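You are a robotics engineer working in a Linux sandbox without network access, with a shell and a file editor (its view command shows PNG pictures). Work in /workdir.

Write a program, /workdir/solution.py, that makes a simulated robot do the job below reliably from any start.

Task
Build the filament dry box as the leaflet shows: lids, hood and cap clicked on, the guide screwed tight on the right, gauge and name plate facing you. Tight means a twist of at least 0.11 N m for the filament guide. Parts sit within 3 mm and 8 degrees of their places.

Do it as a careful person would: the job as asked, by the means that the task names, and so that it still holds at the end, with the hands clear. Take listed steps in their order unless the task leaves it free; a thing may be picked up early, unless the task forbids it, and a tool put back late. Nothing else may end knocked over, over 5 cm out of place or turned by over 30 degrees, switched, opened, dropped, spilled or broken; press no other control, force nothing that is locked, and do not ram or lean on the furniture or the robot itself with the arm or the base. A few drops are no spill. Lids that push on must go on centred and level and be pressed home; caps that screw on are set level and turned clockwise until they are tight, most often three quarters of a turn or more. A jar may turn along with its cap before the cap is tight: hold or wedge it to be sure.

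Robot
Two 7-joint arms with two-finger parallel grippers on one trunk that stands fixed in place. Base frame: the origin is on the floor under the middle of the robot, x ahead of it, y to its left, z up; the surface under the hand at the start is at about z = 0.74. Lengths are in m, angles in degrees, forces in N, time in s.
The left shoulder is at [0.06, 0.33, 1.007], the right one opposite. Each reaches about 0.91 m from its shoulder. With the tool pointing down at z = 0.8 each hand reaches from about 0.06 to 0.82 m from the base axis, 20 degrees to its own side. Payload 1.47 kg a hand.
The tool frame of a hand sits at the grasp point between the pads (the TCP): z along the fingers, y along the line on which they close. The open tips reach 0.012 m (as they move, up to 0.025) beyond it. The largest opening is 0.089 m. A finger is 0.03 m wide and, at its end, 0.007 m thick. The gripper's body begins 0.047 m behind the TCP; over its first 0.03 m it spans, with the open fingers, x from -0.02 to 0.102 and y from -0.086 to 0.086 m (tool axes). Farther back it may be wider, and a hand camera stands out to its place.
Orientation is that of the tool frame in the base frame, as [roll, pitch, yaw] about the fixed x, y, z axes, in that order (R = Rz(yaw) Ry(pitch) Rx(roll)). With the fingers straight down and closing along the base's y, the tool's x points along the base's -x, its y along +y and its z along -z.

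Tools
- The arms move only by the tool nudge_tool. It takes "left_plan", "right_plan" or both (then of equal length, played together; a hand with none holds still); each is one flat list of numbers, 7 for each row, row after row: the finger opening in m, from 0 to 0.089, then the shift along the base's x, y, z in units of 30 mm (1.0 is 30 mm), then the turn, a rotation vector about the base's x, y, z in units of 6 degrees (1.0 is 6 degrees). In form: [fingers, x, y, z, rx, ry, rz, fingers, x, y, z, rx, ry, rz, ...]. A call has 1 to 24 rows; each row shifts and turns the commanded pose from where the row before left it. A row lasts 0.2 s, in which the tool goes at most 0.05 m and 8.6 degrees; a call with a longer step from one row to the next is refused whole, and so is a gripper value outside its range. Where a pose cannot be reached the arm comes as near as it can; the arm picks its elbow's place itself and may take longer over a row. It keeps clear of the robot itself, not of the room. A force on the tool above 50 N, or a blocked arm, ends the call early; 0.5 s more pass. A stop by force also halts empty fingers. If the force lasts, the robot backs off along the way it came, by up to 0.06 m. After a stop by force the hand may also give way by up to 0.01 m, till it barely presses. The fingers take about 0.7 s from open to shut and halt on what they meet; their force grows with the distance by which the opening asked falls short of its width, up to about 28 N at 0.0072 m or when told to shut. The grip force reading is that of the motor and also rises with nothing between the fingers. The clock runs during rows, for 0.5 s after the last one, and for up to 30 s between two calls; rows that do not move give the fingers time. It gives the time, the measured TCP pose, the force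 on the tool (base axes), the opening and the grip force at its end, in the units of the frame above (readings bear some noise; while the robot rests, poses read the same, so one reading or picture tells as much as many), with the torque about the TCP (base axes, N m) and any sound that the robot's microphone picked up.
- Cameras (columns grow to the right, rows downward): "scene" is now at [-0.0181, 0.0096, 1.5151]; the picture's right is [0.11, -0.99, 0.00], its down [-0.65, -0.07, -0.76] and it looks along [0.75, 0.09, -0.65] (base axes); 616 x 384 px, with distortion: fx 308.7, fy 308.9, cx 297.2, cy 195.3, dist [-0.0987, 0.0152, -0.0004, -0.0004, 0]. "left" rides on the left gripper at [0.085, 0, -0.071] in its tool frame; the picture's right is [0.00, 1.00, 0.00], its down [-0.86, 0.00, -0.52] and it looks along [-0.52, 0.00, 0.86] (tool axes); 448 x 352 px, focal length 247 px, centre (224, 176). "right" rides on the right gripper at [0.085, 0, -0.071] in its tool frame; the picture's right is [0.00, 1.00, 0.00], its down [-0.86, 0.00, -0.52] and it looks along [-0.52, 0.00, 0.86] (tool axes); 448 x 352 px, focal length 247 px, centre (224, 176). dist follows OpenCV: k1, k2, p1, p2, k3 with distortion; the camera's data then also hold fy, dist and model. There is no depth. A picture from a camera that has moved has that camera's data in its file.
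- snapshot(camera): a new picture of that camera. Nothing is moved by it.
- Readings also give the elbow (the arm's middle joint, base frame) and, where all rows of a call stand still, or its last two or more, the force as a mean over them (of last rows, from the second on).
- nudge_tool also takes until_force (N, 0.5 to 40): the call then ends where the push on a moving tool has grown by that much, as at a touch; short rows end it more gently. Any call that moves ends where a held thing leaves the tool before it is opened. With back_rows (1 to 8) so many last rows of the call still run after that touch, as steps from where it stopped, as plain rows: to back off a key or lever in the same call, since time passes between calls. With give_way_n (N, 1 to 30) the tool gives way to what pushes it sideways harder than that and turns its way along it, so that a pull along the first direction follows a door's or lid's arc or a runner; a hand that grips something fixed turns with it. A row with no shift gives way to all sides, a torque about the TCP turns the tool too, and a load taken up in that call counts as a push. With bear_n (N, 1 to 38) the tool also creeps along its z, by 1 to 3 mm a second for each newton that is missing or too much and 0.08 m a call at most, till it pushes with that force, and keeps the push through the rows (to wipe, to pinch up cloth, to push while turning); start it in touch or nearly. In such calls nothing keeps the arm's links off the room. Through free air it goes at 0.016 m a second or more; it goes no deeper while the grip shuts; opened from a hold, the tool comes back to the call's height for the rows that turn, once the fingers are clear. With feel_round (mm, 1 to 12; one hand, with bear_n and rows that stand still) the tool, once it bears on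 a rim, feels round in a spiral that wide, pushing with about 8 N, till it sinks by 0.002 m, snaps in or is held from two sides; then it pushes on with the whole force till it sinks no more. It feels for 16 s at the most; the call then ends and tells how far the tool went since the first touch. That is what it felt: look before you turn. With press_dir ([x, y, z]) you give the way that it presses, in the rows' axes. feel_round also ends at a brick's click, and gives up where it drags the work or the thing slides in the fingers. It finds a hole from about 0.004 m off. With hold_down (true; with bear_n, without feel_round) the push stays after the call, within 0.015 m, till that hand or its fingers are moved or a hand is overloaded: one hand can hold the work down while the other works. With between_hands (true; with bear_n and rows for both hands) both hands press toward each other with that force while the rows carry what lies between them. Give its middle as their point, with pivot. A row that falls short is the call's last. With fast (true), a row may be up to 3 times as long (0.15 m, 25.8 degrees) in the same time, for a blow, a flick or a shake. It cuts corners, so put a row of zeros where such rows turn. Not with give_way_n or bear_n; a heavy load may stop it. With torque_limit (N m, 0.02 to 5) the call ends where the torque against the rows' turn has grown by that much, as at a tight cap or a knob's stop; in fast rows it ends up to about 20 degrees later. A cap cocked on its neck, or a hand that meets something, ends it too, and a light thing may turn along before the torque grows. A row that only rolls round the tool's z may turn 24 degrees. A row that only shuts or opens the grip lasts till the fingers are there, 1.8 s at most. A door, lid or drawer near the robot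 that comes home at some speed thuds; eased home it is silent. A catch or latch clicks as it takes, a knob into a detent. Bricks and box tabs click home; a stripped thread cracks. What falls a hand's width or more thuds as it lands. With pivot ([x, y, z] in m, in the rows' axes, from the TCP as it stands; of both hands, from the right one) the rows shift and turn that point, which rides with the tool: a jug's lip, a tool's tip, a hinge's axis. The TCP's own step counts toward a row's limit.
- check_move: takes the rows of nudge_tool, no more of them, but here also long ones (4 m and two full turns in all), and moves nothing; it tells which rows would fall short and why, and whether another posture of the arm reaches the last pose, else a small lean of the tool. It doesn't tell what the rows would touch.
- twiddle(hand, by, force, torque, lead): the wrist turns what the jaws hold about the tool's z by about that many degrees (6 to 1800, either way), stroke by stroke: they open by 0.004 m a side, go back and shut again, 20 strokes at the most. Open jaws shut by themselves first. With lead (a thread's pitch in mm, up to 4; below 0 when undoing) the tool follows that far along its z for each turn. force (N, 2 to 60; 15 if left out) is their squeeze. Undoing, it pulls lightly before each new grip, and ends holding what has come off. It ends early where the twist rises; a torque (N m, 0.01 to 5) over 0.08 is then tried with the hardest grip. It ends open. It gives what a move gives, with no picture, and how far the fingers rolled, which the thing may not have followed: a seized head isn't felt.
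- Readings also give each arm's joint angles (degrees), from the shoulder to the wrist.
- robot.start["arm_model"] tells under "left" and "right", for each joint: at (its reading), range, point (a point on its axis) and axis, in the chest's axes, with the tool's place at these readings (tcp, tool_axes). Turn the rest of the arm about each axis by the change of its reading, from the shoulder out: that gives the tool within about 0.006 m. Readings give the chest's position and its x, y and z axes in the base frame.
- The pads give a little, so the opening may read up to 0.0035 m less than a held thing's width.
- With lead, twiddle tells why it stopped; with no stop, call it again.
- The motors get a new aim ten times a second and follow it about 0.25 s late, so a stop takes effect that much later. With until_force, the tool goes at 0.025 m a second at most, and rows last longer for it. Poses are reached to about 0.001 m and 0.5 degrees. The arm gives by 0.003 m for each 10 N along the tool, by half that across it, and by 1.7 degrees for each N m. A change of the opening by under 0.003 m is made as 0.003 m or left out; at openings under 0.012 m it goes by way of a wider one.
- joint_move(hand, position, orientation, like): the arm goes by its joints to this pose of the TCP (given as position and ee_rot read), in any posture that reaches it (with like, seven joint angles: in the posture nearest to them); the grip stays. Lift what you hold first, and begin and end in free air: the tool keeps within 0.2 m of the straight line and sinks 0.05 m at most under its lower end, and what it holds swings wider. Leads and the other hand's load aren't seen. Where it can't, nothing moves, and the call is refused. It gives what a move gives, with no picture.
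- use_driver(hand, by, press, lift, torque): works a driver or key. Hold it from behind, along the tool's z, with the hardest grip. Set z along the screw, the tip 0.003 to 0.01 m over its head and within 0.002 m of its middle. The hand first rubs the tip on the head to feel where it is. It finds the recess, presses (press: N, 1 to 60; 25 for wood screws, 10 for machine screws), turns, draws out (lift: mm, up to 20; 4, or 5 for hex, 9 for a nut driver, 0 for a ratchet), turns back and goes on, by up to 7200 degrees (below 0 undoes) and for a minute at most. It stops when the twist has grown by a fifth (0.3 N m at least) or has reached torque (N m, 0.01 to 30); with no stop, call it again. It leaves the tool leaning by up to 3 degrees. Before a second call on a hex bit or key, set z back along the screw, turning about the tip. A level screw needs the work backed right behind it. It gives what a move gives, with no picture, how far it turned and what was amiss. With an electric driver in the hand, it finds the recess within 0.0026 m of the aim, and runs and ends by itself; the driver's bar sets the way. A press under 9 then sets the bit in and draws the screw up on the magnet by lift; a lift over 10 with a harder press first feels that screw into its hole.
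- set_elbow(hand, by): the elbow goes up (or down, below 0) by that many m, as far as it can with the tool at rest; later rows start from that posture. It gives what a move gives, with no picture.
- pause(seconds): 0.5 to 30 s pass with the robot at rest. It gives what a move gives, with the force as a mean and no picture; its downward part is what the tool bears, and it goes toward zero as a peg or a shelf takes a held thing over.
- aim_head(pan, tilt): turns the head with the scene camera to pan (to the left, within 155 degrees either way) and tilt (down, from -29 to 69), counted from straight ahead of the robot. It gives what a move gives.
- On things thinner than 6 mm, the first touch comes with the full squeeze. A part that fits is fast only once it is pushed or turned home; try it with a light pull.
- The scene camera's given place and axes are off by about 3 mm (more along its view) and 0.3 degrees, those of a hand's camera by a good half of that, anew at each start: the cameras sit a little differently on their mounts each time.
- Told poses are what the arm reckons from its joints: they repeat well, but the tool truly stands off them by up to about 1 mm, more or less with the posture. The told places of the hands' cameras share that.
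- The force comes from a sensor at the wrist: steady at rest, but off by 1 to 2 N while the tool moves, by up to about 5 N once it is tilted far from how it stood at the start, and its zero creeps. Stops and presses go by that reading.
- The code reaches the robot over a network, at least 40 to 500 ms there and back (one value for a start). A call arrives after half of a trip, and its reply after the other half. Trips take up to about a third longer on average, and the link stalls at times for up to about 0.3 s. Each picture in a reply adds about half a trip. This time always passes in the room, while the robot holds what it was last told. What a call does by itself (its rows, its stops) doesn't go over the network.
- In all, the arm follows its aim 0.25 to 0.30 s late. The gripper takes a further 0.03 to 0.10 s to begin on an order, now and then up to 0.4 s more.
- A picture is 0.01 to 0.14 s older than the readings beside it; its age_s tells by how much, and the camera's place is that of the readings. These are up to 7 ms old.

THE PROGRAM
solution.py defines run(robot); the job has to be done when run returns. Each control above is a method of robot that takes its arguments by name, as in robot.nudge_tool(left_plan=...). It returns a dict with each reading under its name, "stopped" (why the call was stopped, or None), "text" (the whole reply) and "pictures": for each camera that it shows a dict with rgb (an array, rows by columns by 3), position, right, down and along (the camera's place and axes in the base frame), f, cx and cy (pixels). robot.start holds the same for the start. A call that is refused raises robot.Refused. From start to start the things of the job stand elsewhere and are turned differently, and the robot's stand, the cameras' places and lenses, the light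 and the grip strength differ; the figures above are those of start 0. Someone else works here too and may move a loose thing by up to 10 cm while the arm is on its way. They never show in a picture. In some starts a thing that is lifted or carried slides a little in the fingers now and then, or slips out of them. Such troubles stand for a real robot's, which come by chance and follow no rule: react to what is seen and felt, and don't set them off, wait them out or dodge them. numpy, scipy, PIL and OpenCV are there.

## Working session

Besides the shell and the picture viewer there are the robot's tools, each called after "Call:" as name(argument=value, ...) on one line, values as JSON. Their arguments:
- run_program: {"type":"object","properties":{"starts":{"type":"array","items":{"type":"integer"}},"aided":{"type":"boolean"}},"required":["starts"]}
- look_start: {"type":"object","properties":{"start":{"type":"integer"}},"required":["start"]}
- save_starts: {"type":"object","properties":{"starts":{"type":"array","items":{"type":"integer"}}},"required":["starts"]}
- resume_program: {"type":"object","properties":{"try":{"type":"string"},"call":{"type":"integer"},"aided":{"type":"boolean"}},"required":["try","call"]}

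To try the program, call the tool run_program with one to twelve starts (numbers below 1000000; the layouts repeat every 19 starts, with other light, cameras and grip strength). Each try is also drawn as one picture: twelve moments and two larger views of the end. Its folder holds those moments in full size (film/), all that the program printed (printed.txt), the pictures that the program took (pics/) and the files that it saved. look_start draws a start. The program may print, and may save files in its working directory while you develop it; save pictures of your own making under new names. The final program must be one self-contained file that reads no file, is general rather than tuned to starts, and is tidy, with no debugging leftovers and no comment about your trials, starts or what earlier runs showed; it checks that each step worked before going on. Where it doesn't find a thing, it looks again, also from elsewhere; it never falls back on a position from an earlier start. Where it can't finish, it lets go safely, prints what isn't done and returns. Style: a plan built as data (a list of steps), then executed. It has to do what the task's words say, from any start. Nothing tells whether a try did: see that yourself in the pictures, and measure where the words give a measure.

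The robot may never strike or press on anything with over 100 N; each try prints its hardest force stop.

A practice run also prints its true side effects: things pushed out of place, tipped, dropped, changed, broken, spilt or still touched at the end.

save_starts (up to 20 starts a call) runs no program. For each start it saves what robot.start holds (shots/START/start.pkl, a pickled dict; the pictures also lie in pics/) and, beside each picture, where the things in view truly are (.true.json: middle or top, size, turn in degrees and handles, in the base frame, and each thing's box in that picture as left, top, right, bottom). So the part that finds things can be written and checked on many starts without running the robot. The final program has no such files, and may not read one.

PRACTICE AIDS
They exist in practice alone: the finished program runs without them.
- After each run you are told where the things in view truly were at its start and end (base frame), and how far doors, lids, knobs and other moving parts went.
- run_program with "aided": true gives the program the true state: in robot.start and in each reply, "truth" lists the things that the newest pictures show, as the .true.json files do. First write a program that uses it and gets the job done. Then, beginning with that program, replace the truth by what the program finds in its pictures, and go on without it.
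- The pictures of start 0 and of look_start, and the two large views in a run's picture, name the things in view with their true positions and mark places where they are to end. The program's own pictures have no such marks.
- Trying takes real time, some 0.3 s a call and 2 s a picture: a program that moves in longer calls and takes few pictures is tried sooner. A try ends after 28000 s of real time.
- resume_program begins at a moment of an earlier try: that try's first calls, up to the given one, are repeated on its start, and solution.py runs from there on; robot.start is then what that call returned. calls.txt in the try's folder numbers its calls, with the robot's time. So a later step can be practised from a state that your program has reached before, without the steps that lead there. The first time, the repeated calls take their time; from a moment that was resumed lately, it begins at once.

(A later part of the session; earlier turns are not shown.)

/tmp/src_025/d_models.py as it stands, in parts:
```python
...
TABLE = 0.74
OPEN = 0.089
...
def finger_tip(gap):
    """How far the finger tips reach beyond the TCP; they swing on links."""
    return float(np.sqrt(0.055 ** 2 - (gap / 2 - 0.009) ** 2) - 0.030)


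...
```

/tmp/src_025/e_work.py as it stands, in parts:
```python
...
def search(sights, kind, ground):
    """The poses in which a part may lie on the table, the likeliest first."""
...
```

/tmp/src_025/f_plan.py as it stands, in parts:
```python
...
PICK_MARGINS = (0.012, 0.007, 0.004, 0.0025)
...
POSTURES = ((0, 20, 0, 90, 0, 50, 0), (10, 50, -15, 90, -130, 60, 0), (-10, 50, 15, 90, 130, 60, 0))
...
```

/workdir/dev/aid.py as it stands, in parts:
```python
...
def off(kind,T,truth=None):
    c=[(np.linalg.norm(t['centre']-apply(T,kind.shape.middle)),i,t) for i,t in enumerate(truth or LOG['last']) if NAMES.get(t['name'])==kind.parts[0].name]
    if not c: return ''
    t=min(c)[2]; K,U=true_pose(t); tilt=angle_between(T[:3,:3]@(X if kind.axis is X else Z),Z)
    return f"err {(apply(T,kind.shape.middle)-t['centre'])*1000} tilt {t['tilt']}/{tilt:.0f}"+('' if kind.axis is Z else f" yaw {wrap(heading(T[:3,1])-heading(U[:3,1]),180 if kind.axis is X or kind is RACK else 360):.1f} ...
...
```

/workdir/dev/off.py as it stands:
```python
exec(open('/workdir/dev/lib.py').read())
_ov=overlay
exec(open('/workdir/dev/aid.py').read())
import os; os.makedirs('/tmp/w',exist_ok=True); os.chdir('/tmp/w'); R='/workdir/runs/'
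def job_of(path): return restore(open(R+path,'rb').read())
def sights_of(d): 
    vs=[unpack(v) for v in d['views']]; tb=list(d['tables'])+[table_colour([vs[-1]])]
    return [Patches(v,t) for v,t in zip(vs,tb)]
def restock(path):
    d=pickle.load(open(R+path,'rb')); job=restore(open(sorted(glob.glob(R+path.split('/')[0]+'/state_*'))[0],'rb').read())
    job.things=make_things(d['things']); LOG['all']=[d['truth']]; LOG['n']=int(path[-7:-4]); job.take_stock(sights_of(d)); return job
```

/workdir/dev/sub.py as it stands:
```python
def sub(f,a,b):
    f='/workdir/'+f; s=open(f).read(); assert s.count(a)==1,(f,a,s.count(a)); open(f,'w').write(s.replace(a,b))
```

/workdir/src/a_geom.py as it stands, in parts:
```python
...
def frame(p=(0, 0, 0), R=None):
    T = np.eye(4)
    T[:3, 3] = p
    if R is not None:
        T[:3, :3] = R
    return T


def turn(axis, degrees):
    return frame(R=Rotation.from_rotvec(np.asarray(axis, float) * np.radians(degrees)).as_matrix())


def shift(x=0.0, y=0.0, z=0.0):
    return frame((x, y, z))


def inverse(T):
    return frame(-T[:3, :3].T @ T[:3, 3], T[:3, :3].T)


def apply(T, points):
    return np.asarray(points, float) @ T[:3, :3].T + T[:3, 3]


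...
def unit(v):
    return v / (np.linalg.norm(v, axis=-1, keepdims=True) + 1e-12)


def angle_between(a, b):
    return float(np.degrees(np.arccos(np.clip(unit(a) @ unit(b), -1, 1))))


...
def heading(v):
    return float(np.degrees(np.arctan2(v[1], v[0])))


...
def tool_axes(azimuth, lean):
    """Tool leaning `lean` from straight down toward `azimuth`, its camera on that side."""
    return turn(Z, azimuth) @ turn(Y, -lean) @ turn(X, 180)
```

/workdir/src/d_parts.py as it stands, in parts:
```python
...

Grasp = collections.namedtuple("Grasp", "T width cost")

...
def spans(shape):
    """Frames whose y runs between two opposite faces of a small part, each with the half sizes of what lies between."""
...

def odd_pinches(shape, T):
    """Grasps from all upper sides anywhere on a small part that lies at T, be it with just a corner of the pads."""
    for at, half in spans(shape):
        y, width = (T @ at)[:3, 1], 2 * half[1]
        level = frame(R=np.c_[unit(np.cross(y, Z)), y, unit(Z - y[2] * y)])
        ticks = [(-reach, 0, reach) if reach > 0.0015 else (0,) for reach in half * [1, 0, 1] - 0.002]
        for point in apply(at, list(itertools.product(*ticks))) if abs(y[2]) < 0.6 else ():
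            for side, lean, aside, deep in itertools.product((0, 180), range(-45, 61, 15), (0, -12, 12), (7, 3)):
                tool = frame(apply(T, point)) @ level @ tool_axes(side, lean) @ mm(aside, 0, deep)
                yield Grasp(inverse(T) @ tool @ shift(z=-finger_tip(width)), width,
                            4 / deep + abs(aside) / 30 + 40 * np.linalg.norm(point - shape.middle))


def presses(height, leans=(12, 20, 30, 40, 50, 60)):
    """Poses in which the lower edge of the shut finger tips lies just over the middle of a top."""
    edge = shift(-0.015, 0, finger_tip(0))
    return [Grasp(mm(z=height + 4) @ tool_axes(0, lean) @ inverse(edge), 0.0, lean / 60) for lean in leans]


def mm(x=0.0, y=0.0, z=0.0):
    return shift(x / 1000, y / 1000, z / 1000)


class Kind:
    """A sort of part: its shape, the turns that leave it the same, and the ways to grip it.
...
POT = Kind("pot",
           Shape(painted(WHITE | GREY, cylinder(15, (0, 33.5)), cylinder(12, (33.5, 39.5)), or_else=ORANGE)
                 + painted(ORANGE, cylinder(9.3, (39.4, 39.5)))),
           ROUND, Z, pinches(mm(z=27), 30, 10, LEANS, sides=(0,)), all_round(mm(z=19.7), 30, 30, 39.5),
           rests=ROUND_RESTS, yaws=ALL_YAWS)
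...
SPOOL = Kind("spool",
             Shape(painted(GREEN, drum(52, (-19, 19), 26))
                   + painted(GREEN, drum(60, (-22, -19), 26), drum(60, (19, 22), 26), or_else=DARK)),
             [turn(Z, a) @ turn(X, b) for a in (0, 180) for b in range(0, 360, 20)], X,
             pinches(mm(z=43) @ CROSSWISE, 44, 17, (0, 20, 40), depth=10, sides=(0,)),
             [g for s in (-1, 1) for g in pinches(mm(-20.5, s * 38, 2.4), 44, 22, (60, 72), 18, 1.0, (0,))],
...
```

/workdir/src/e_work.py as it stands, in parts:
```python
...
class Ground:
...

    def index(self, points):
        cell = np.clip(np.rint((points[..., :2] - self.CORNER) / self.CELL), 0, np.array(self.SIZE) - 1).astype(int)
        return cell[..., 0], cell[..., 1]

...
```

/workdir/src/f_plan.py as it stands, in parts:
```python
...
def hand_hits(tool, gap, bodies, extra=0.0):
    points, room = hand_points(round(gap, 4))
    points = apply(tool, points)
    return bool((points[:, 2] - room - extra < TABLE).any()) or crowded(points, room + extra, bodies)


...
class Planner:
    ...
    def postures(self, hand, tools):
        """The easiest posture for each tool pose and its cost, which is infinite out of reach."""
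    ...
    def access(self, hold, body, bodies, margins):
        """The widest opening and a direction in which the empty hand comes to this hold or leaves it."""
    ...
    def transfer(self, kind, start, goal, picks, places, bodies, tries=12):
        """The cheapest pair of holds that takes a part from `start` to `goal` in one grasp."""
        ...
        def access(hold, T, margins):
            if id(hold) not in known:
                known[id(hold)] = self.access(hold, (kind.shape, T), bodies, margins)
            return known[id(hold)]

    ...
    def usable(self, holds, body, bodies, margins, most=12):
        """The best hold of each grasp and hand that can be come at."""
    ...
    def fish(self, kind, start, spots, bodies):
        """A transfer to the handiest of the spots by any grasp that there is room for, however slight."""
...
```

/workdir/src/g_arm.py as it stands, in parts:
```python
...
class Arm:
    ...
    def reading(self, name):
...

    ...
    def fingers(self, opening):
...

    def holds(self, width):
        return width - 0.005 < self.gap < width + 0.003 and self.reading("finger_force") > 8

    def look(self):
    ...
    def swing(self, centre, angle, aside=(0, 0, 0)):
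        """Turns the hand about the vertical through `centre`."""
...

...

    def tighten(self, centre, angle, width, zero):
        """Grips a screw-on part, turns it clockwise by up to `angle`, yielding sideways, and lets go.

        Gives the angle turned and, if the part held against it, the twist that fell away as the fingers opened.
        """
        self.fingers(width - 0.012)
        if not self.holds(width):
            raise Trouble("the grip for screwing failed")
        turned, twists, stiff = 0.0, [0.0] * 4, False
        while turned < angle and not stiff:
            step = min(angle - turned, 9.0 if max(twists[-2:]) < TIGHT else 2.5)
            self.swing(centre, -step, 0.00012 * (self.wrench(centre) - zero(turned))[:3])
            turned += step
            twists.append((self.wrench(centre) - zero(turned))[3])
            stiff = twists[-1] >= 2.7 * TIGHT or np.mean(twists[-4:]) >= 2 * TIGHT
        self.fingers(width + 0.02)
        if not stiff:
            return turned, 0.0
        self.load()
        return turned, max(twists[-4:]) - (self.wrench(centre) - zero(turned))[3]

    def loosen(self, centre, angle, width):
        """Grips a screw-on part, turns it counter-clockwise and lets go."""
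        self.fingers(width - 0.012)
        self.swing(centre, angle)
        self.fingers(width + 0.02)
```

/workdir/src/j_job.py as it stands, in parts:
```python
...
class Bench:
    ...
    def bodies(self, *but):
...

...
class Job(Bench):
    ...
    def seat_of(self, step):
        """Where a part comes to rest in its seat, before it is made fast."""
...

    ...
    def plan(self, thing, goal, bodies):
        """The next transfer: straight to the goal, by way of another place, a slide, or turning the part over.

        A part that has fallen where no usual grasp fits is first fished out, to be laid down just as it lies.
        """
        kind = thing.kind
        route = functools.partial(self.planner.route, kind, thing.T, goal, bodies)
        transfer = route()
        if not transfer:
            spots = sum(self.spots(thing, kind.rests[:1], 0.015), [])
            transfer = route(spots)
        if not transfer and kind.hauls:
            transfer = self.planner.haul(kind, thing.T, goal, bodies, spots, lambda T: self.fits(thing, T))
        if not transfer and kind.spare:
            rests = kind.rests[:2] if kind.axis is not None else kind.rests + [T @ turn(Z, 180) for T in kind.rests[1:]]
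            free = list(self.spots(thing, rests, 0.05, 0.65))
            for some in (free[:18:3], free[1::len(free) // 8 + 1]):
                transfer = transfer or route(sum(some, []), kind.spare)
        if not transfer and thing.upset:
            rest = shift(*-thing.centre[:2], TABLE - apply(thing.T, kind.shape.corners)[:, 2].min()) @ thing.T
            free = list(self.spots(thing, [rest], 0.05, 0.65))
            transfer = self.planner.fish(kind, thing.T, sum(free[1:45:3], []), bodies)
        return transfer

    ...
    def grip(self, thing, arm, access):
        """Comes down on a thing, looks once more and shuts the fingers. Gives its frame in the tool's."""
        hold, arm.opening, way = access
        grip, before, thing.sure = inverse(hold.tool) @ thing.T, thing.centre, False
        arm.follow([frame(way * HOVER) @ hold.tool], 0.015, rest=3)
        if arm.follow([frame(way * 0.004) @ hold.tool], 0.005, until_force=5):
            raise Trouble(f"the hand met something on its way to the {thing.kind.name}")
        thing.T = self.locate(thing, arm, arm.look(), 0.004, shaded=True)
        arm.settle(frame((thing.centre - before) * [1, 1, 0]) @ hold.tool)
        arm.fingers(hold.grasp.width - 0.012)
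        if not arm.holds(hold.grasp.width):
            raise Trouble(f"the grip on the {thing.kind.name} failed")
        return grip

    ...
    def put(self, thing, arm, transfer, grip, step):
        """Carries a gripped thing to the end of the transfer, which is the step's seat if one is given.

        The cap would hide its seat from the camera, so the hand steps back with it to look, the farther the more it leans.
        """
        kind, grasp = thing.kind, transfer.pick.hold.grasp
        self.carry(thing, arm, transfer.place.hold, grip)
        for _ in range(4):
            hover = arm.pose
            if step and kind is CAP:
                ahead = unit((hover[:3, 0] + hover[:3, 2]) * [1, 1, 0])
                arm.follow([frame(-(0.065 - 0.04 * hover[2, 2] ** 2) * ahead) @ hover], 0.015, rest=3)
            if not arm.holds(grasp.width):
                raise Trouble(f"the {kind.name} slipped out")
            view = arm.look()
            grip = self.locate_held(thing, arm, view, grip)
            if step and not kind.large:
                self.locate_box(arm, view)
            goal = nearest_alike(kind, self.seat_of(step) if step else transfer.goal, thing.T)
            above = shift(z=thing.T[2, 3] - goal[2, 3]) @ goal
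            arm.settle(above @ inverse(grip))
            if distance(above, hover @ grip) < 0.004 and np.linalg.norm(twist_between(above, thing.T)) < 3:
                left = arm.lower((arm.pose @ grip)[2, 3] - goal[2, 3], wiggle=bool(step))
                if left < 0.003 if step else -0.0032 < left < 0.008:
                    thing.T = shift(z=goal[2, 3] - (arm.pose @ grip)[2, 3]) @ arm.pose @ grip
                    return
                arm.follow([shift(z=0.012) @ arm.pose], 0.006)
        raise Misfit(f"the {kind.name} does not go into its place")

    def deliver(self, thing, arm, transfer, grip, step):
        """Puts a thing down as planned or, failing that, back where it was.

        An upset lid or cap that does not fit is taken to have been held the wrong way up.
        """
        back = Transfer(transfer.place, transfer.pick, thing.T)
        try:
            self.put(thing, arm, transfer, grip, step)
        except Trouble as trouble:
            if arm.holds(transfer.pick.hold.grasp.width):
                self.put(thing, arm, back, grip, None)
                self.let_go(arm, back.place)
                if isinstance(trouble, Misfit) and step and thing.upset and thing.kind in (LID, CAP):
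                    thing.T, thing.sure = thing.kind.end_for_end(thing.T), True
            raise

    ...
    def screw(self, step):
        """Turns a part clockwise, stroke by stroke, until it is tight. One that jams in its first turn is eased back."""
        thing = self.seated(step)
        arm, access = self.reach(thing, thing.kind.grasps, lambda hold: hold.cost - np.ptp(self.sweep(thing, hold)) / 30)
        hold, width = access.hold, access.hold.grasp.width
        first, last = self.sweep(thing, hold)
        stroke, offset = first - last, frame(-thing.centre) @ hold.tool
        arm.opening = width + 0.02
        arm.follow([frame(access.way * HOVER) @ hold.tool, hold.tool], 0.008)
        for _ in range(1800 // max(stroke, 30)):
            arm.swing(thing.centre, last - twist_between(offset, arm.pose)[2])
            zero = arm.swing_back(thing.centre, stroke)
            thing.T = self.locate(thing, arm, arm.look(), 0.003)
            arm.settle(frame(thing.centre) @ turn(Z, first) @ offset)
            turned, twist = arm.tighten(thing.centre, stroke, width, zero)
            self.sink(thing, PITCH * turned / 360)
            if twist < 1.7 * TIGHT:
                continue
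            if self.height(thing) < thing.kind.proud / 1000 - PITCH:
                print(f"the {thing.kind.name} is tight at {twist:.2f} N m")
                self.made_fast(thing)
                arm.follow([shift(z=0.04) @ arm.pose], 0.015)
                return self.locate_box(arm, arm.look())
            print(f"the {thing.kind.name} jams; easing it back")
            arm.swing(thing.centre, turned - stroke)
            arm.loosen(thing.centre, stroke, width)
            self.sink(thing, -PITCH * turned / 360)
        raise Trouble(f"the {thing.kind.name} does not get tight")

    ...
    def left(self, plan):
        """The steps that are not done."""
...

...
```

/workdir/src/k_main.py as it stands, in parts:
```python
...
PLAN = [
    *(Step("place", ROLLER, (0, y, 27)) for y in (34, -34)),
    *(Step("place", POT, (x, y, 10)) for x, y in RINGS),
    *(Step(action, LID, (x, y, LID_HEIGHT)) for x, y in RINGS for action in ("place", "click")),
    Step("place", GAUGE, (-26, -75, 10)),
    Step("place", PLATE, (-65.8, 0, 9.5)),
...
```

```bash
cd /workdir; cat > /tmp/e3.py <<'E'
exec(open('/workdir/dev/sub.py').read())
sub('src/d_parts.py','''"T width cost")''','''"T width cost give", defaults=[0.0])''')
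s=open('src/d_parts.py').read()
a=s.index('def odd_pinches'); b=s.index('def presses')
s=s[:a]+'''def odd_pinches(shape, T):
    """Grasps from all upper sides anywhere on a small part that lies at T, be it with just a corner of the pads.

    Some come askew at its middle; the part then gives as it turns square to the fingers.
    """
    for at, half in spans(shape):
        y, width = (T @ at)[:3, 1], 2 * half[1]
        level = frame(R=np.c_[unit(np.cross(y, Z)), y, unit(Z - y[2] * y)])
        ticks = [(-reach, 0, reach) if reach > 0.0015 else (0,) for reach in half * [1, 0, 1] - 0.002]
        for point in apply(at, list(itertools.product(*ticks))) if abs(y[2]) < 0.6 else ():
            lever = np.linalg.norm(point - shape.middle)
            ways = [(0, 0), (-12, 0), (12, 0)] + [(0, skew) for skew in (-32, -16, 16, 32) if lever < 0.004]
            for side, lean, (aside, skew), deep in itertools.product((0, 180), range(-45, 61, 15), ways, (7, 3)):
                pad = inverse(T) @ frame(apply(T, point)) @ turn(Z, skew) @ level @ tool_axes(side, lean) @ mm(aside, 0, deep)
                wide = 2 * np.abs((shape.corners - point) @ pad[:3, 1]).max() if skew else width
                if wide < OPEN - 0.01:
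                    cost = 4 / deep + abs(aside) / 30 + abs(skew) / 20 + 40 * lever
                    yield Grasp(pad @ shift(z=-finger_tip(width)), wide, cost, wide - width)


'''+s[b:]
open('src/d_parts.py','w').write(s)
sub('src/g_arm.py','''    def holds(self, width):
        return width - 0.005 < self.gap < width + 0.003 and self.reading("finger_force") > 8
''','''    def holds(self, grasp):
        return -0.005 - grasp.give < self.gap - grasp.width < 0.003 and self.reading("finger_force") > 8

    def shut_on(self, grasp):
        """Squeezes with the full force. True if a thing of the grasp's width is then held."""
        self.fingers(grasp.width - grasp.give - 0.012)
        return self.holds(grasp)
''')
sub('src/g_arm.py','''def tighten(self, centre, angle, width, zero):''','''def tighten(self, centre, angle, grasp, zero):''')
sub('src/g_arm.py','''        self.fingers(width - 0.012)
        if not self.holds(width):
''','''        if not self.shut_on(grasp):
''')
sub('src/g_arm.py','''        self.fingers(width + 0.02)
        if not stiff:''','''        self.fingers(grasp.width + 0.02)
        if not stiff:''')
sub('src/g_arm.py','''    def loosen(self, centre, angle, width):
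        """Grips a screw-on part, turns it counter-clockwise and lets go."""
        self.fingers(width - 0.012)
        self.swing(centre, angle)
        self.fingers(width + 0.02)''','''    def loosen(self, centre, angle, grasp):
        """Grips a screw-on part, turns it counter-clockwise and lets go."""
        self.shut_on(grasp)
        self.swing(centre, angle)
        self.fingers(grasp.width + 0.02)''')
sub('src/j_job.py','''        arm.fingers(hold.grasp.width - 0.012)
        if not arm.holds(hold.grasp.width):
''','''        if not arm.shut_on(hold.grasp):
''')
sub('src/j_job.py','''if not arm.holds(grasp.width):''','''if not arm.holds(grasp):''')
sub('src/j_job.py','''if arm.holds(transfer.pick.hold.grasp.width):''','''if arm.holds(transfer.pick.hold.grasp):''')
sub('src/j_job.py','''        hold, width = access.hold, access.hold.grasp.width
''','''        hold, grasp = access.hold, access.hold.grasp
''')
sub('src/j_job.py','''arm.opening = width + 0.02''','''arm.opening = grasp.width + 0.02''')
sub('src/j_job.py','''stroke, width, zero)''','''stroke, grasp, zero)''')
sub('src/j_job.py','''arm.loosen(thing.centre, stroke, width)''','''arm.loosen(thing.centre, stroke, grasp)''')
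E
python3 /tmp/e3.py; awk 'length>125{print FILENAME": "FNR}' src/*.py; grep -n "\.holds(" src/*.py | cut -c1-140; ls runs/054_start190 | grep state
cat > /tmp/p.py <<'E'
exec(open('/workdir/dev/off.py').read())
job=job_of('054_start190/state_305.pkl'); th=[t for t in job.things if t.kind is POT and t.seat is None][0]; step=job.left(PLAN)[0]; goal=job.seat_of(step)
print(th.T.round(2),th.upset)
save_state=lambda j:0
job.plan(th,goal,job.bodies(th))
sp=[t for t in job.things if t.kind is SPOOL][0]
job.plan(th,goal,job.bodies(th,sp))
E
python3 /tmp/p.py
```

```text
src/d_parts.py: 64
src/f_plan.py:196:        picks, places = self.holds(kind, [start, goal], [*kind.grasps, *spare])
src/f_plan.py:205:        stops, chains = list(zip(spots, self.holds(kind, spots, grasps))), [(0.0, [(goal, places)])]
src/f_plan.py:233:        picks = self.usable(self.holds(kind, [start], kind.hauls)[0], (kind.shape, start), bodies, PICK_MARGINS[:2])
src/f_plan.py:235:                   for (T, effort), holds, later in zip(moves, self.holds(kind, poses, kind.hauls),
src/f_plan.py:236:                                                       self.holds(kind, poses, kind.grasps))
src/f_plan.py:252:        picks = self.usable(self.holds(plain, [start], grasps)[0], body, bodies, PICK_MARGINS, 30)
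src/f_plan.py:253:        stops = zip(spots, self.holds(plain, spots, [hold.grasp for hold in picks])) if spots else ()
src/g_arm.py:88:        return self.holds(grasp)
src/j_job.py:373:            if not arm.holds(grasp):
src/j_job.py:399:            if arm.holds(transfer.pick.hold.grasp):
src/j_job.py:496:        holds = sum(self.planner.holds(Kind(thing.kind.name, thing.kind.shape), [thing.T @ S for S in ROUND], grasps), [])
state_093.pkl
state_164.pkl
state_183.pkl
state_222.pkl
state_244.pkl
state_266.pkl
state_297.pkl
state_305.pkl
state_334.pkl
state_362.pkl
state_390.pkl
state_416.pkl
state_444.pkl
[[ 0.   0.9  0.5  0.9]
 [-0.   0.5 -0.9  0.2]
 [-1.   0.   0.   0.8]
 [ 0.   0.   0.   1. ]] True
 #305 plan pot NONE cpu 5 [867.4 151.2 755. ]
 #305 plan pot NONE cpu 5 [867.4 151.2 755. ]
```

```bash
cd /workdir; python3 - <<'E'
exec(open('/workdir/dev/sub.py').read())
sub('src/d_parts.py','''                pad = inverse(T) @ frame(apply(T, point)) @ turn(Z, skew) @ level @ tool_axes(side, lean) @ mm(aside, 0, deep)
''','''                tool = frame(apply(T, point)) @ turn(Z, skew) @ level @ tool_axes(side, lean)
                pad = inverse(T) @ tool @ mm(aside, 0, deep)
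''')
E
cat >> /tmp/p.py <<'E'
k=th.kind; T=th.T; P=job.planner
for B in (job.bodies(th),job.bodies(th,sp),[]):
    G=list(odd_pinches(k.shape,T)); free=[g for g in G if not hand_hits(T@g.T,g.width+0.005,B+[th.body])]
    picks=P.holds(Kind(k.name,k.shape),[T],free)[0]
    print(len(G),len(free),sum(g.give>0 for g in free),len(picks),len(P.usable(picks,(k.shape,T),B,PICK_MARGINS,10)))
for g in free:
    t=T@g.T
    if angle_between(t[:3,2],-Z)>40 and abs(heading(t[:3,2]))<35 and t[2,0]>0: print(round(angle_between(t[:3,2],-Z)),round(heading(t[:3,2])),round(g.width*1000),np.linalg.norm(t[:3,3]-0.247*t[:3,2]-P.arms['left'].shoulder).round(3),P.arms['left'].postures(t[None],POSTURES[0])[1][0].round(3))
E
python3 /tmp/p.py
```

```text
[[ 0.   0.9  0.5  0.9]
 [-0.   0.5 -0.9  0.2]
 [-1.   0.   0.   0.8]
 [ 0.   0.   0.   1. ]] True
 #305 plan pot NONE cpu 5 [867.4 151.2 755. ]
 #305 plan pot NONE cpu 5 [867.4 151.2 755. ]
4032 0 0 0 0
4032 0 0 0 0
4032 1216 256 82 10
45 -27 44 0.646 0.087
60 -27 44 0.614 0.066
45 31 40 0.709 0.029
45 31 40 0.707 0.034
45 31 40 0.713 0.014
45 31 40 0.711 0.023
60 31 40 0.692 0.051
60 31 40 0.689 0.054
60 31 40 0.693 0.049
60 31 40 0.691 0.052
45 31 40 0.706 0.035
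45 31 40 0.704 0.039
45 31 40 0.71 0.025
45 31 40 0.708 0.031
60 31 40 0.689 0.054
60 31 40 0.687 0.056
60 31 40 0.691 0.052
60 31 40 0.689 0.055
45 31 40 0.703 0.04
45 31 40 0.701 0.044
45 31 40 0.708 0.032
45 31 40 0.706 0.037
60 31 40 0.687 0.057
60 31 40 0.685 0.059
60 31 40 0.688 0.055
60 31 40 0.686 0.057
45 31 40 0.707 0.033
45 31 40 0.713 0.011
45 31 40 0.711 0.021
60 31 40 0.694 0.048
60 31 40 0.692 0.051
45 31 40 0.704 0.038
45 31 40 0.711 0.023
45 31 40 0.709 0.029
45 -1 49 0.645 0.088
45 15 46 0.667 0.072
60 31 40 0.692 0.051
60 31 40 0.689 0.054
60 -1 49 0.613 0.065
60 15 46 0.641 0.093
45 31 40 0.702 0.043
45 31 40 0.708 0.031
45 31 40 0.706 0.036
60 31 40 0.689 0.054
60 31 40 0.687 0.057
45 31 40 0.714 0.0
45 31 40 0.712 0.019
60 31 40 0.695 0.047
60 31 40 0.692 0.05
45 31 40 0.711 0.022
45 31 40 0.709 0.028
60 31 40 0.692 0.05
60 31 40 0.69 0.053
45 31 40 0.708 0.03
45 31 40 0.706 0.034
60 31 40 0.69 0.053
60 31 40 0.688 0.056
```

```bash
cd /workdir; cat > /tmp/p2.py <<'E'
exec(open('/workdir/dev/off.py').read())
job=job_of('054_start190/state_305.pkl'); g=job.ground
print('y',np.arange(0.05,0.30,0.01).round(2)*100)
for x in np.arange(0.78,0.96,0.01):
    print('%.2f'%x,' '.join('%2d'%max(0,round((g.top[g.index(np.array([x,y,0]))]-TABLE)*100)) for y in np.arange(0.05,0.30,0.01)))
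E
python3 /tmp/p2.py; ls runs/054_start190/pics | tail -3; ls runs/054_start190/exam*
```

```text
y [ 5.  6.  7.  8.  9. 10. 11. 12. 13. 14. 15. 16. 17. 18. 19. 20. 21. 22. 23. 24. 25. 26. 27. 28. 29.]
0.78  0  0  0  0  0  0  0  0  0  0  0  0  0  0  0  0  0  0  0  0  0  0  0  0  0
0.79  0  0  0  0  0  0  0  0  0  0  0  0  0  0  0  0  0  0  0  0  0  0  0  0  0
0.80  0  0  0  0  0  0  0  0  0  0  0  0  0  0  0  0  0  0  0  0  0  0  0  0  0
0.81  0  0  0  0  0  0  0  0  0  0  0  0  0  0  0  0  0  0  0  0  0  0  0  0  0
0.82  0  0  0  0  0  0  0  0  0  0  0  0  0  0  0  0  0  0  0  0  0  0  0  0  0
0.83  0  0  0  0  0  0  0  0  0  0  0  0  0  0  0  0  0  0  0  0  0  0  0  0  0
0.84  0  0  0  0  0  0  0  0  0  0  0  0  0  0  0  0  0  0  0  0  0  0  0  0  0
0.85  0  0  0  0  0  0  0  0  0  0  0  0  0  0  0  0  0  0  0  0  0  0  0  0  0
0.86  0  0  0  0  0  0  0  0  0  0  0  0  0  0  0  0  0  0  0  0  0  0  0  0  0
0.87  0  0  0  0  0  0  0  0  0  0  0  0  0  0  0  0  0  0  0  0  0  0  0  0  0
0.88 30 30 30 30 30 30 30 30  0  0  0  0  0  0 30 30 30 30 30 30 30 12  2  0  0
0.89 30 30 30 30 30 30 30 30 30  0  0 30 30 30 30 30 30 30 30 30 30 30  4  0  0
0.90 30 30 30 30 30 30 30 30 30 30 30 30 30 30 30 30 30 30 30 30 30 30  4  0  0
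0.91 30 30 30 30 30 30 30 30 30 30 30 30 30 30 30 30 30 30 30 30 30 30 12  0  0
0.92 30 30 30 30 30 30 30 30 30 30 30 30 30 30 30 30 30 30 30 30 30 30 12  0  0
0.93 30 30 30 30 30 30 30 30 30 30 30 30 30 30 30 30 30 30 30 30 30 30 30  0  0
0.94 30 30 30 30 30 30 30 30 30 30 30 30 30 30 30 30 30 30 30 30 30 30 30  0  0
0.95 30 30 30 30 30 30 30 30 30 30 30 30 30 30 30 30 30 30 30 30 30 30 30  0  0
488_right.png
490_scene.json
490_scene.png
runs/054_start190/exam_107_roll.jpg
runs/054_start190/exam_107_roll.pkl
runs/054_start190/exam_141_roll.jpg
runs/054_start190/exam_141_roll.pkl
runs/054_start190/exam_305_pot.jpg
runs/054_start190/exam_305_pot.pkl
```

View /workdir/runs/054_start190/film.png

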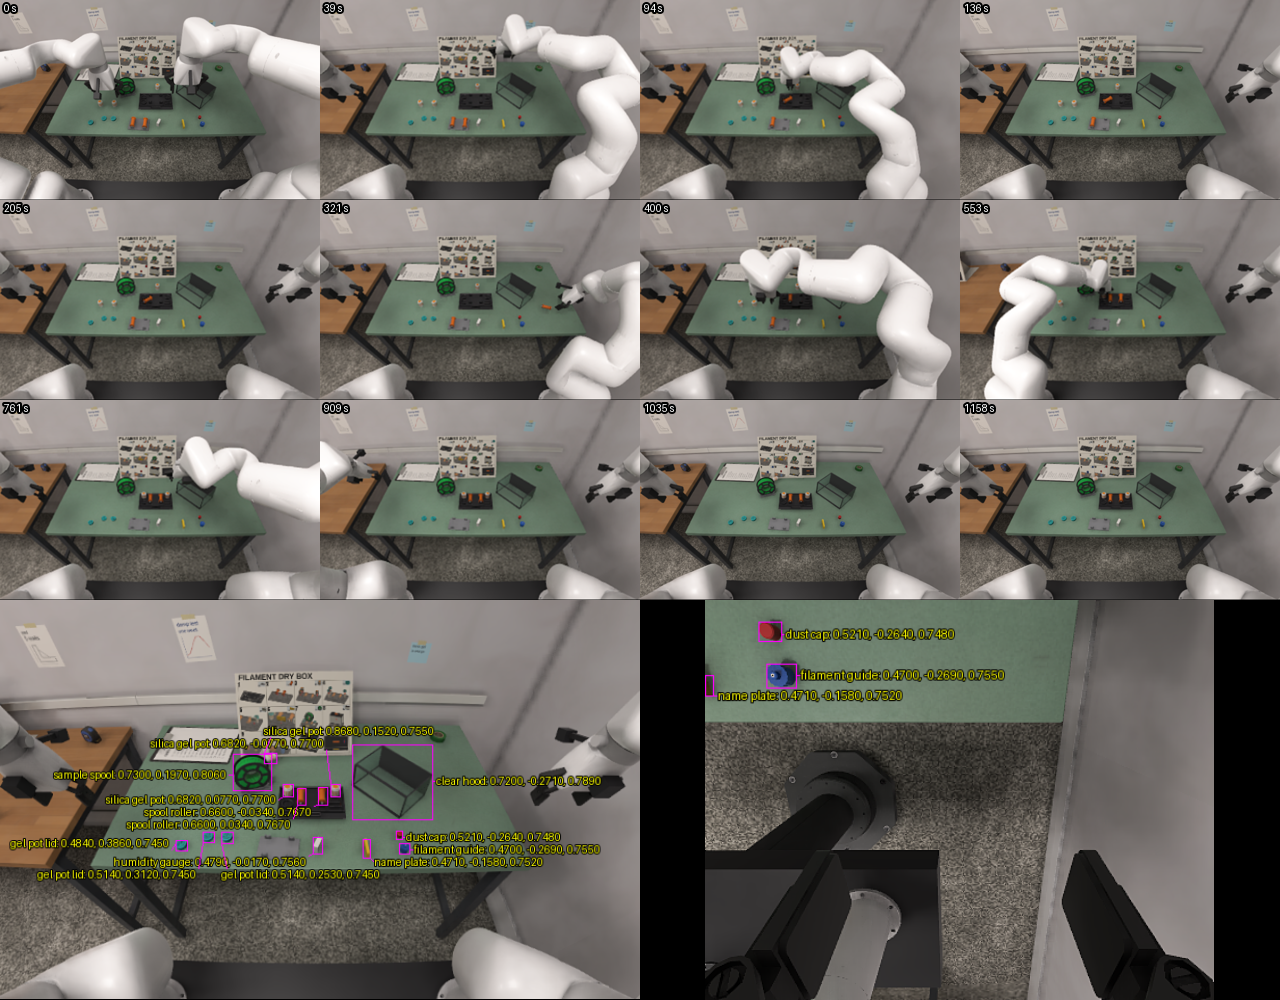

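```bash
cd /workdir; python3 - <<'E'
import glob,re
seen=set()
for f in sorted(glob.glob('runs/*/log.txt')):
    L=open(f).read().split('\n'); step=''
    for i,l in enumerate(L):
        if l.startswith('=='): step=' '.join(l.split()[1:3])
        if '!!' in l and ('left the tool' in l or 'FAKE' in l):
            p=re.search(r' p \[(.*?)\]',l)[1].split(); row=re.search(r'row (\d+)',l)
            name=step.split()[-1][:3] if step else '?'
            ex=next((j for j in range(i,len(L)) if ' examine ' in L[j]),None); pos=''
            if ex: 
                m=next((re.search(r'found (.*?) m0 \[(.*?)\].*?(tilt \S+)',x) for x in L[ex:ex+40] if ' found ' in x),None)
                if m: pos=m[1]+' '+' '.join(str(round(float(v))) for v in m[2].split())+' '+m[3]
            left=[x for x in L if x.startswith('LEFT')]
            print(f[5:-8],'FAKE' if 'FAKE' in l else 'row '+(row[1] if row else '?'),step,'at',[round(float(v)) for v in p],'->',pos,'|',left[0][:22] if left else '')
E
grep -l "left the tool" runs/*/printed.txt | while read f; do echo $f $(grep -c "left the tool" $f) $(grep -c "not done" $f); done
```

```text
024_start39 row 16 place roller at [804, -134, 817] ->  | LEFT [('place', 'rolle
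024_start40 row 15 place pot at [728, 130, 816] ->  | LEFT [('place', 'spool
025_start62 row 8 place lid at [647, 212, 832] ->  | LEFT []
025_start62 row 11 place hood at [564, -75, 992] ->  | LEFT []
025_start67 row 11 place gauge at [677, -74, 821] ->  | LEFT [('place', 'gauge
027_start77 row 5 place hood at [847, -331, 956] ->  | LEFT [('click', 'hood'
027_start87 row 5 place hood at [681, -428, 859] ->  | LEFT [('place', 'cap')
030_start112 row 6 place roller at [624, -1, 813] -> roller 605 -5 769 tilt 52/128 | LEFT []
030_start98 row 17 place cap at [684, -87, 914] -> cap 595 -102 749 tilt 90/90 | LEFT [('place', 'cap')
038_start115 row 11 place hood at [837, -270, 1058] ->  | LEFT []
041_start129 row 15 place hood at [663, -203, 1077] -> guide 538 -346 755 tilt 0/0 | LEFT []
041_start129 row 14 place cap at [705, -348, 788] -> cap 728 -394 749 tilt 90/90 | LEFT []
041_start138 row 8 place hood at [594, -89, 894] -> guide 552 -132 755 tilt 0/0 | LEFT []
041_start138 row 9 place guide at [544, -120, 789] -> guide 552 -132 755 tilt 0/0 | LEFT []
041_start144 row 12 place name at [570, -143, 790] -> name plate 561 -174 752 tilt 0/0 | LEFT []
041_start145 row 24 place name at [628, -62, 807] -> name plate 606 -58 744 tilt 90/90 | LEFT []
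047_start165 row 7 place hood at [585, -147, 965] ->  | LEFT []
049_start177 row 7 place cap at [574, -222, 823] -> cap 578 -233 749 tilt 90/90 | LEFT []
052_start186 row 4 place roller at [551, -132, 810] -> roller 534 -144 767 tilt 106/107 | LEFT []
052_start190 row 17 place gauge at [559, -45, 815] -> gauge 546 -55 747 tilt 90/90 | LEFT []
054_start190 row 8 place pot at [686, 58, 834] -> pot 867 151 755 tilt 90/90 | LEFT [('place', 'pot')
runs/043_start153/printed.txt 1 0
runs/044_start156/printed.txt 2 0
runs/044_start161/printed.txt 1 0
runs/045_start169/printed.txt 2 0
runs/048_start173/printed.txt 1 0
runs/048_start177/printed.txt 1 0
runs/048_start180/printed.txt 1 0
runs/051_start186/printed.txt 1 0
runs/051_start190/printed.txt 1 20
```

```bash
cd /workdir; cat > /tmp/p.py <<'E'
exec(open('/workdir/dev/off.py').read())
save_state=lambda j:0
for size in (3,5,7):
    job=job_of('054_start190/state_305.pkl'); th=[t for t in job.things if t.kind is POT and t.seat is None][0]; step=job.left(PLAN)[0]; goal=job.seat_of(step)
    job.ground.top=ndimage.grey_erosion(job.ground.top,size)
    sp=[t for t in job.things if t.kind is SPOOL][0]
    k=th.kind; T=th.T; P=job.planner
    for B in (job.bodies(th),job.bodies(th,sp)):
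        G=list(odd_pinches(k.shape,T)); free=[g for g in G if not hand_hits(T@g.T,g.width+0.005,B+[th.body])]
        picks=P.holds(Kind(k.name,k.shape),[T],free)[0]
        print(size,len(G),len(free),sum(g.give>0 for g in free),len(picks),len(P.usable(picks,(k.shape,T),B,PICK_MARGINS,10)))
        job.plan(th,goal,B)
E
python3 /tmp/p.py; python3 - <<'E'
import cv2,glob,numpy as np
fs=sorted(glob.glob('/workdir/runs/054_start190/pics/*.png')); print([f.split('/')[-1] for f in fs if 290<int(f.split('/')[-1][:3])<345])
E
```

```text
3 4032 0 0 0 0
 #305 plan pot NONE cpu 5 [867.4 151.2 755. ]
3 4032 37 6 32 10
 #305 plan pot l47 fish w40 c0.8 lean 60/60 open 0.054/0.052 q [ 34  78 -31  50 -46  33 101] to [580.3 299.7 755. ] VIA tilt 90 cpu 8
5 4032 25 2 0 0
 #305 plan pot NONE cpu 5 [867.4 151.2 755. ]
5 4032 126 14 64 10
 #305 plan pot l47 fish w40 c0.8 lean 60/60 open 0.064/0.052 q [ 34  78 -31  50 -46  33 101] to [580.3 299.7 755. ] VIA tilt 90 cpu 8
7 4032 204 23 2 2
 #305 plan pot l47 fish w30 c1.7 lean 45/45 open 0.044/0.042 q [ -3  78  19  40  30  43 -80] to [580.3 299.7 755. ] VIA tilt 90 cpu 5
7 4032 344 52 74 10
 #305 plan pot l44 carry w30 c0.7 lean 60/60 open 0.044/0.042 q [ -7  81  28  42  45  39 -99] to [650. 350. 755.] VIA tilt 90 cpu 4
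['294_left.png', '304_left.png', '310_left.png', '312_left.png', '315_left.png', '318_left.png', '321_left.png', '324_right.png', '326_right.png', '328_right.png', '331_right.png', '334_right.png', '336_scene.png', '341_left.png']
```

View /workdir/runs/054_start190/exam_305_pot.jpg

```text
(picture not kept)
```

```bash
cd /workdir; cat > /tmp/e4.py <<'E'
exec(open('/workdir/dev/sub.py').read())
sub('src/e_work.py','''    def index(self, points):''','''    def trimmed(self):
        """The same map without the spare room round the clutter."""
        ground = copy.copy(self)
        ground.top = ndimage.grey_erosion(self.top, 3)
        return ground

    def index(self, points):''')
sub('src/j_job.py','''            transfer = self.planner.fish(kind, thing.T, sum(free[1:45:3], []), bodies)
''','''            bodies = [(shape.trimmed() if shape is self.ground else shape, T) for shape, T in bodies]
            transfer = self.planner.fish(kind, thing.T, sum(free[1:45:3], []), bodies)
''')
E
python3 /tmp/e4.py; grep -n "#33[0-4] \|#334" runs/054_start190/log.txt | head -5 | cut -c1-150; grep -n "" runs/054_start190/calls.txt | sed -n '330,336p'; dev/res.sh dev/none.py runs/054_start190/state_334.pkl; echo "STATE_N=334" >> solution.py
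```

```text
299:   #330 nudge r t761 p [ 534.4 -120.7 1040.2] F [-0.6, 0.3, 0.1] M [-0.08, -0.08, 0.0] g 0.0887 0.0   q [ -4 -13  30 127 -12  36  35]
300:   #332 joint r t764 p [ 379.6 -500.2 1070.4] F [-0.8, -0.1, -0.4] M [-0.01, -0.13, 0.02] g 0.0887 0.0   q [-27 -30  -3 130   4  71 -31]
301: #333 found spool m0 [729.8 195.  806. ] err [-0.2 -2.   0. ] tilt 90/90 yaw 0.6
302: #333 found hood m0 [ 719.4 -269.5  788.4] err [-0.6  1.5 -0.6] tilt 90/90 yaw 0.3
303: #333 found lid m0 [513.2 253.  745.6] err [-0.8  0.   0.6] tilt 0/5
330:330 760.8 s nudge_tool
331:331 761.0 s snapshot
332:332 763.6 s joint_move
333:333 763.8 s snapshot
334:334 795.1 s pause
335:335 818.4 s nudge_tool
336:336 818.5 s snapshot
2331 solution.py
```

Call:
resume_program(try="054_start190", call=334, aided=true)

```text
start 190: the program ran to its end; ended at 1247 s after 175 calls; force stops 0; side effects: drybox pot on the floor; picture: runs/055_start190/film.png
truly, at the start (base frame, m): spool roller middle [0.478, 0.131, 0.763], turned -95.0 degrees; spool roller middle [0.473, 0.061, 0.763], turned -95.0 degrees; silica gel pot middle [0.621, 0.263, 0.76], turned 141.0 degrees; silica gel pot middle [0.621, 0.355, 0.76], turned 167.0 degrees; silica gel pot middle [0.776, -0.013, 0.76], turned 50.0 degrees; humidity gauge middle [0.479, -0.017, 0.756], turned 158.0 degrees; name plate middle [0.471, -0.158, 0.752], turned 4.0 degrees; sample spool middle [0.73, 0.197, 0.806], turned -74.0 degrees; gel pot lid middle [0.514, 0.253, 0.745], turned -49.0 degrees; gel pot lid middle [0.514, 0.312, 0.745], turned -88.0 degrees; gel pot lid middle [0.484, 0.386, 0.745], turned -168.0 degrees; clear hood middle [0.72, -0.271, 0.789], turned 43.0 degrees; filament guide middle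 [0.47, -0.269, 0.755], turned -162.0 degrees; dust cap middle [0.521, -0.264, 0.748], turned -90.0 degrees; roller holder middle [0.476, 0.097, 0.751], turned -95.0 degrees; spool holder middle [0.73, 0.197, 0.753], turned -74.0 degrees
truly, at the end (base frame, m): spool roller middle [0.661, -0.034, 0.767], turned -90.0 degrees; spool roller middle [0.659, 0.034, 0.767], turned -90.0 degrees; silica gel pot middle [0.682, 0.077, 0.77], turned 141.0 degrees; silica gel pot middle [0.682, -0.078, 0.77], turned 137.0 degrees; humidity gauge middle [0.479, -0.017, 0.756], turned 158.0 degrees; name plate middle [0.471, -0.158, 0.752], turned 4.0 degrees; sample spool middle [0.752, 0.35, 0.8], turned -30.0 degrees; gel pot lid middle [0.514, 0.253, 0.745], turned -49.0 degrees; gel pot lid middle [0.514, 0.312, 0.745], turned -88.0 degrees; gel pot lid middle [0.484, 0.386, 0.745], turned -168.0 degrees; clear hood middle [0.72, -0.271, 0.789], turned 43.0 degrees; filament guide middle [0.47, -0.269, 0.755], turned -162.0 degrees; dust cap middle [0.521, -0.264, 0.748], turned -90.0 degrees
LEFT 16
```

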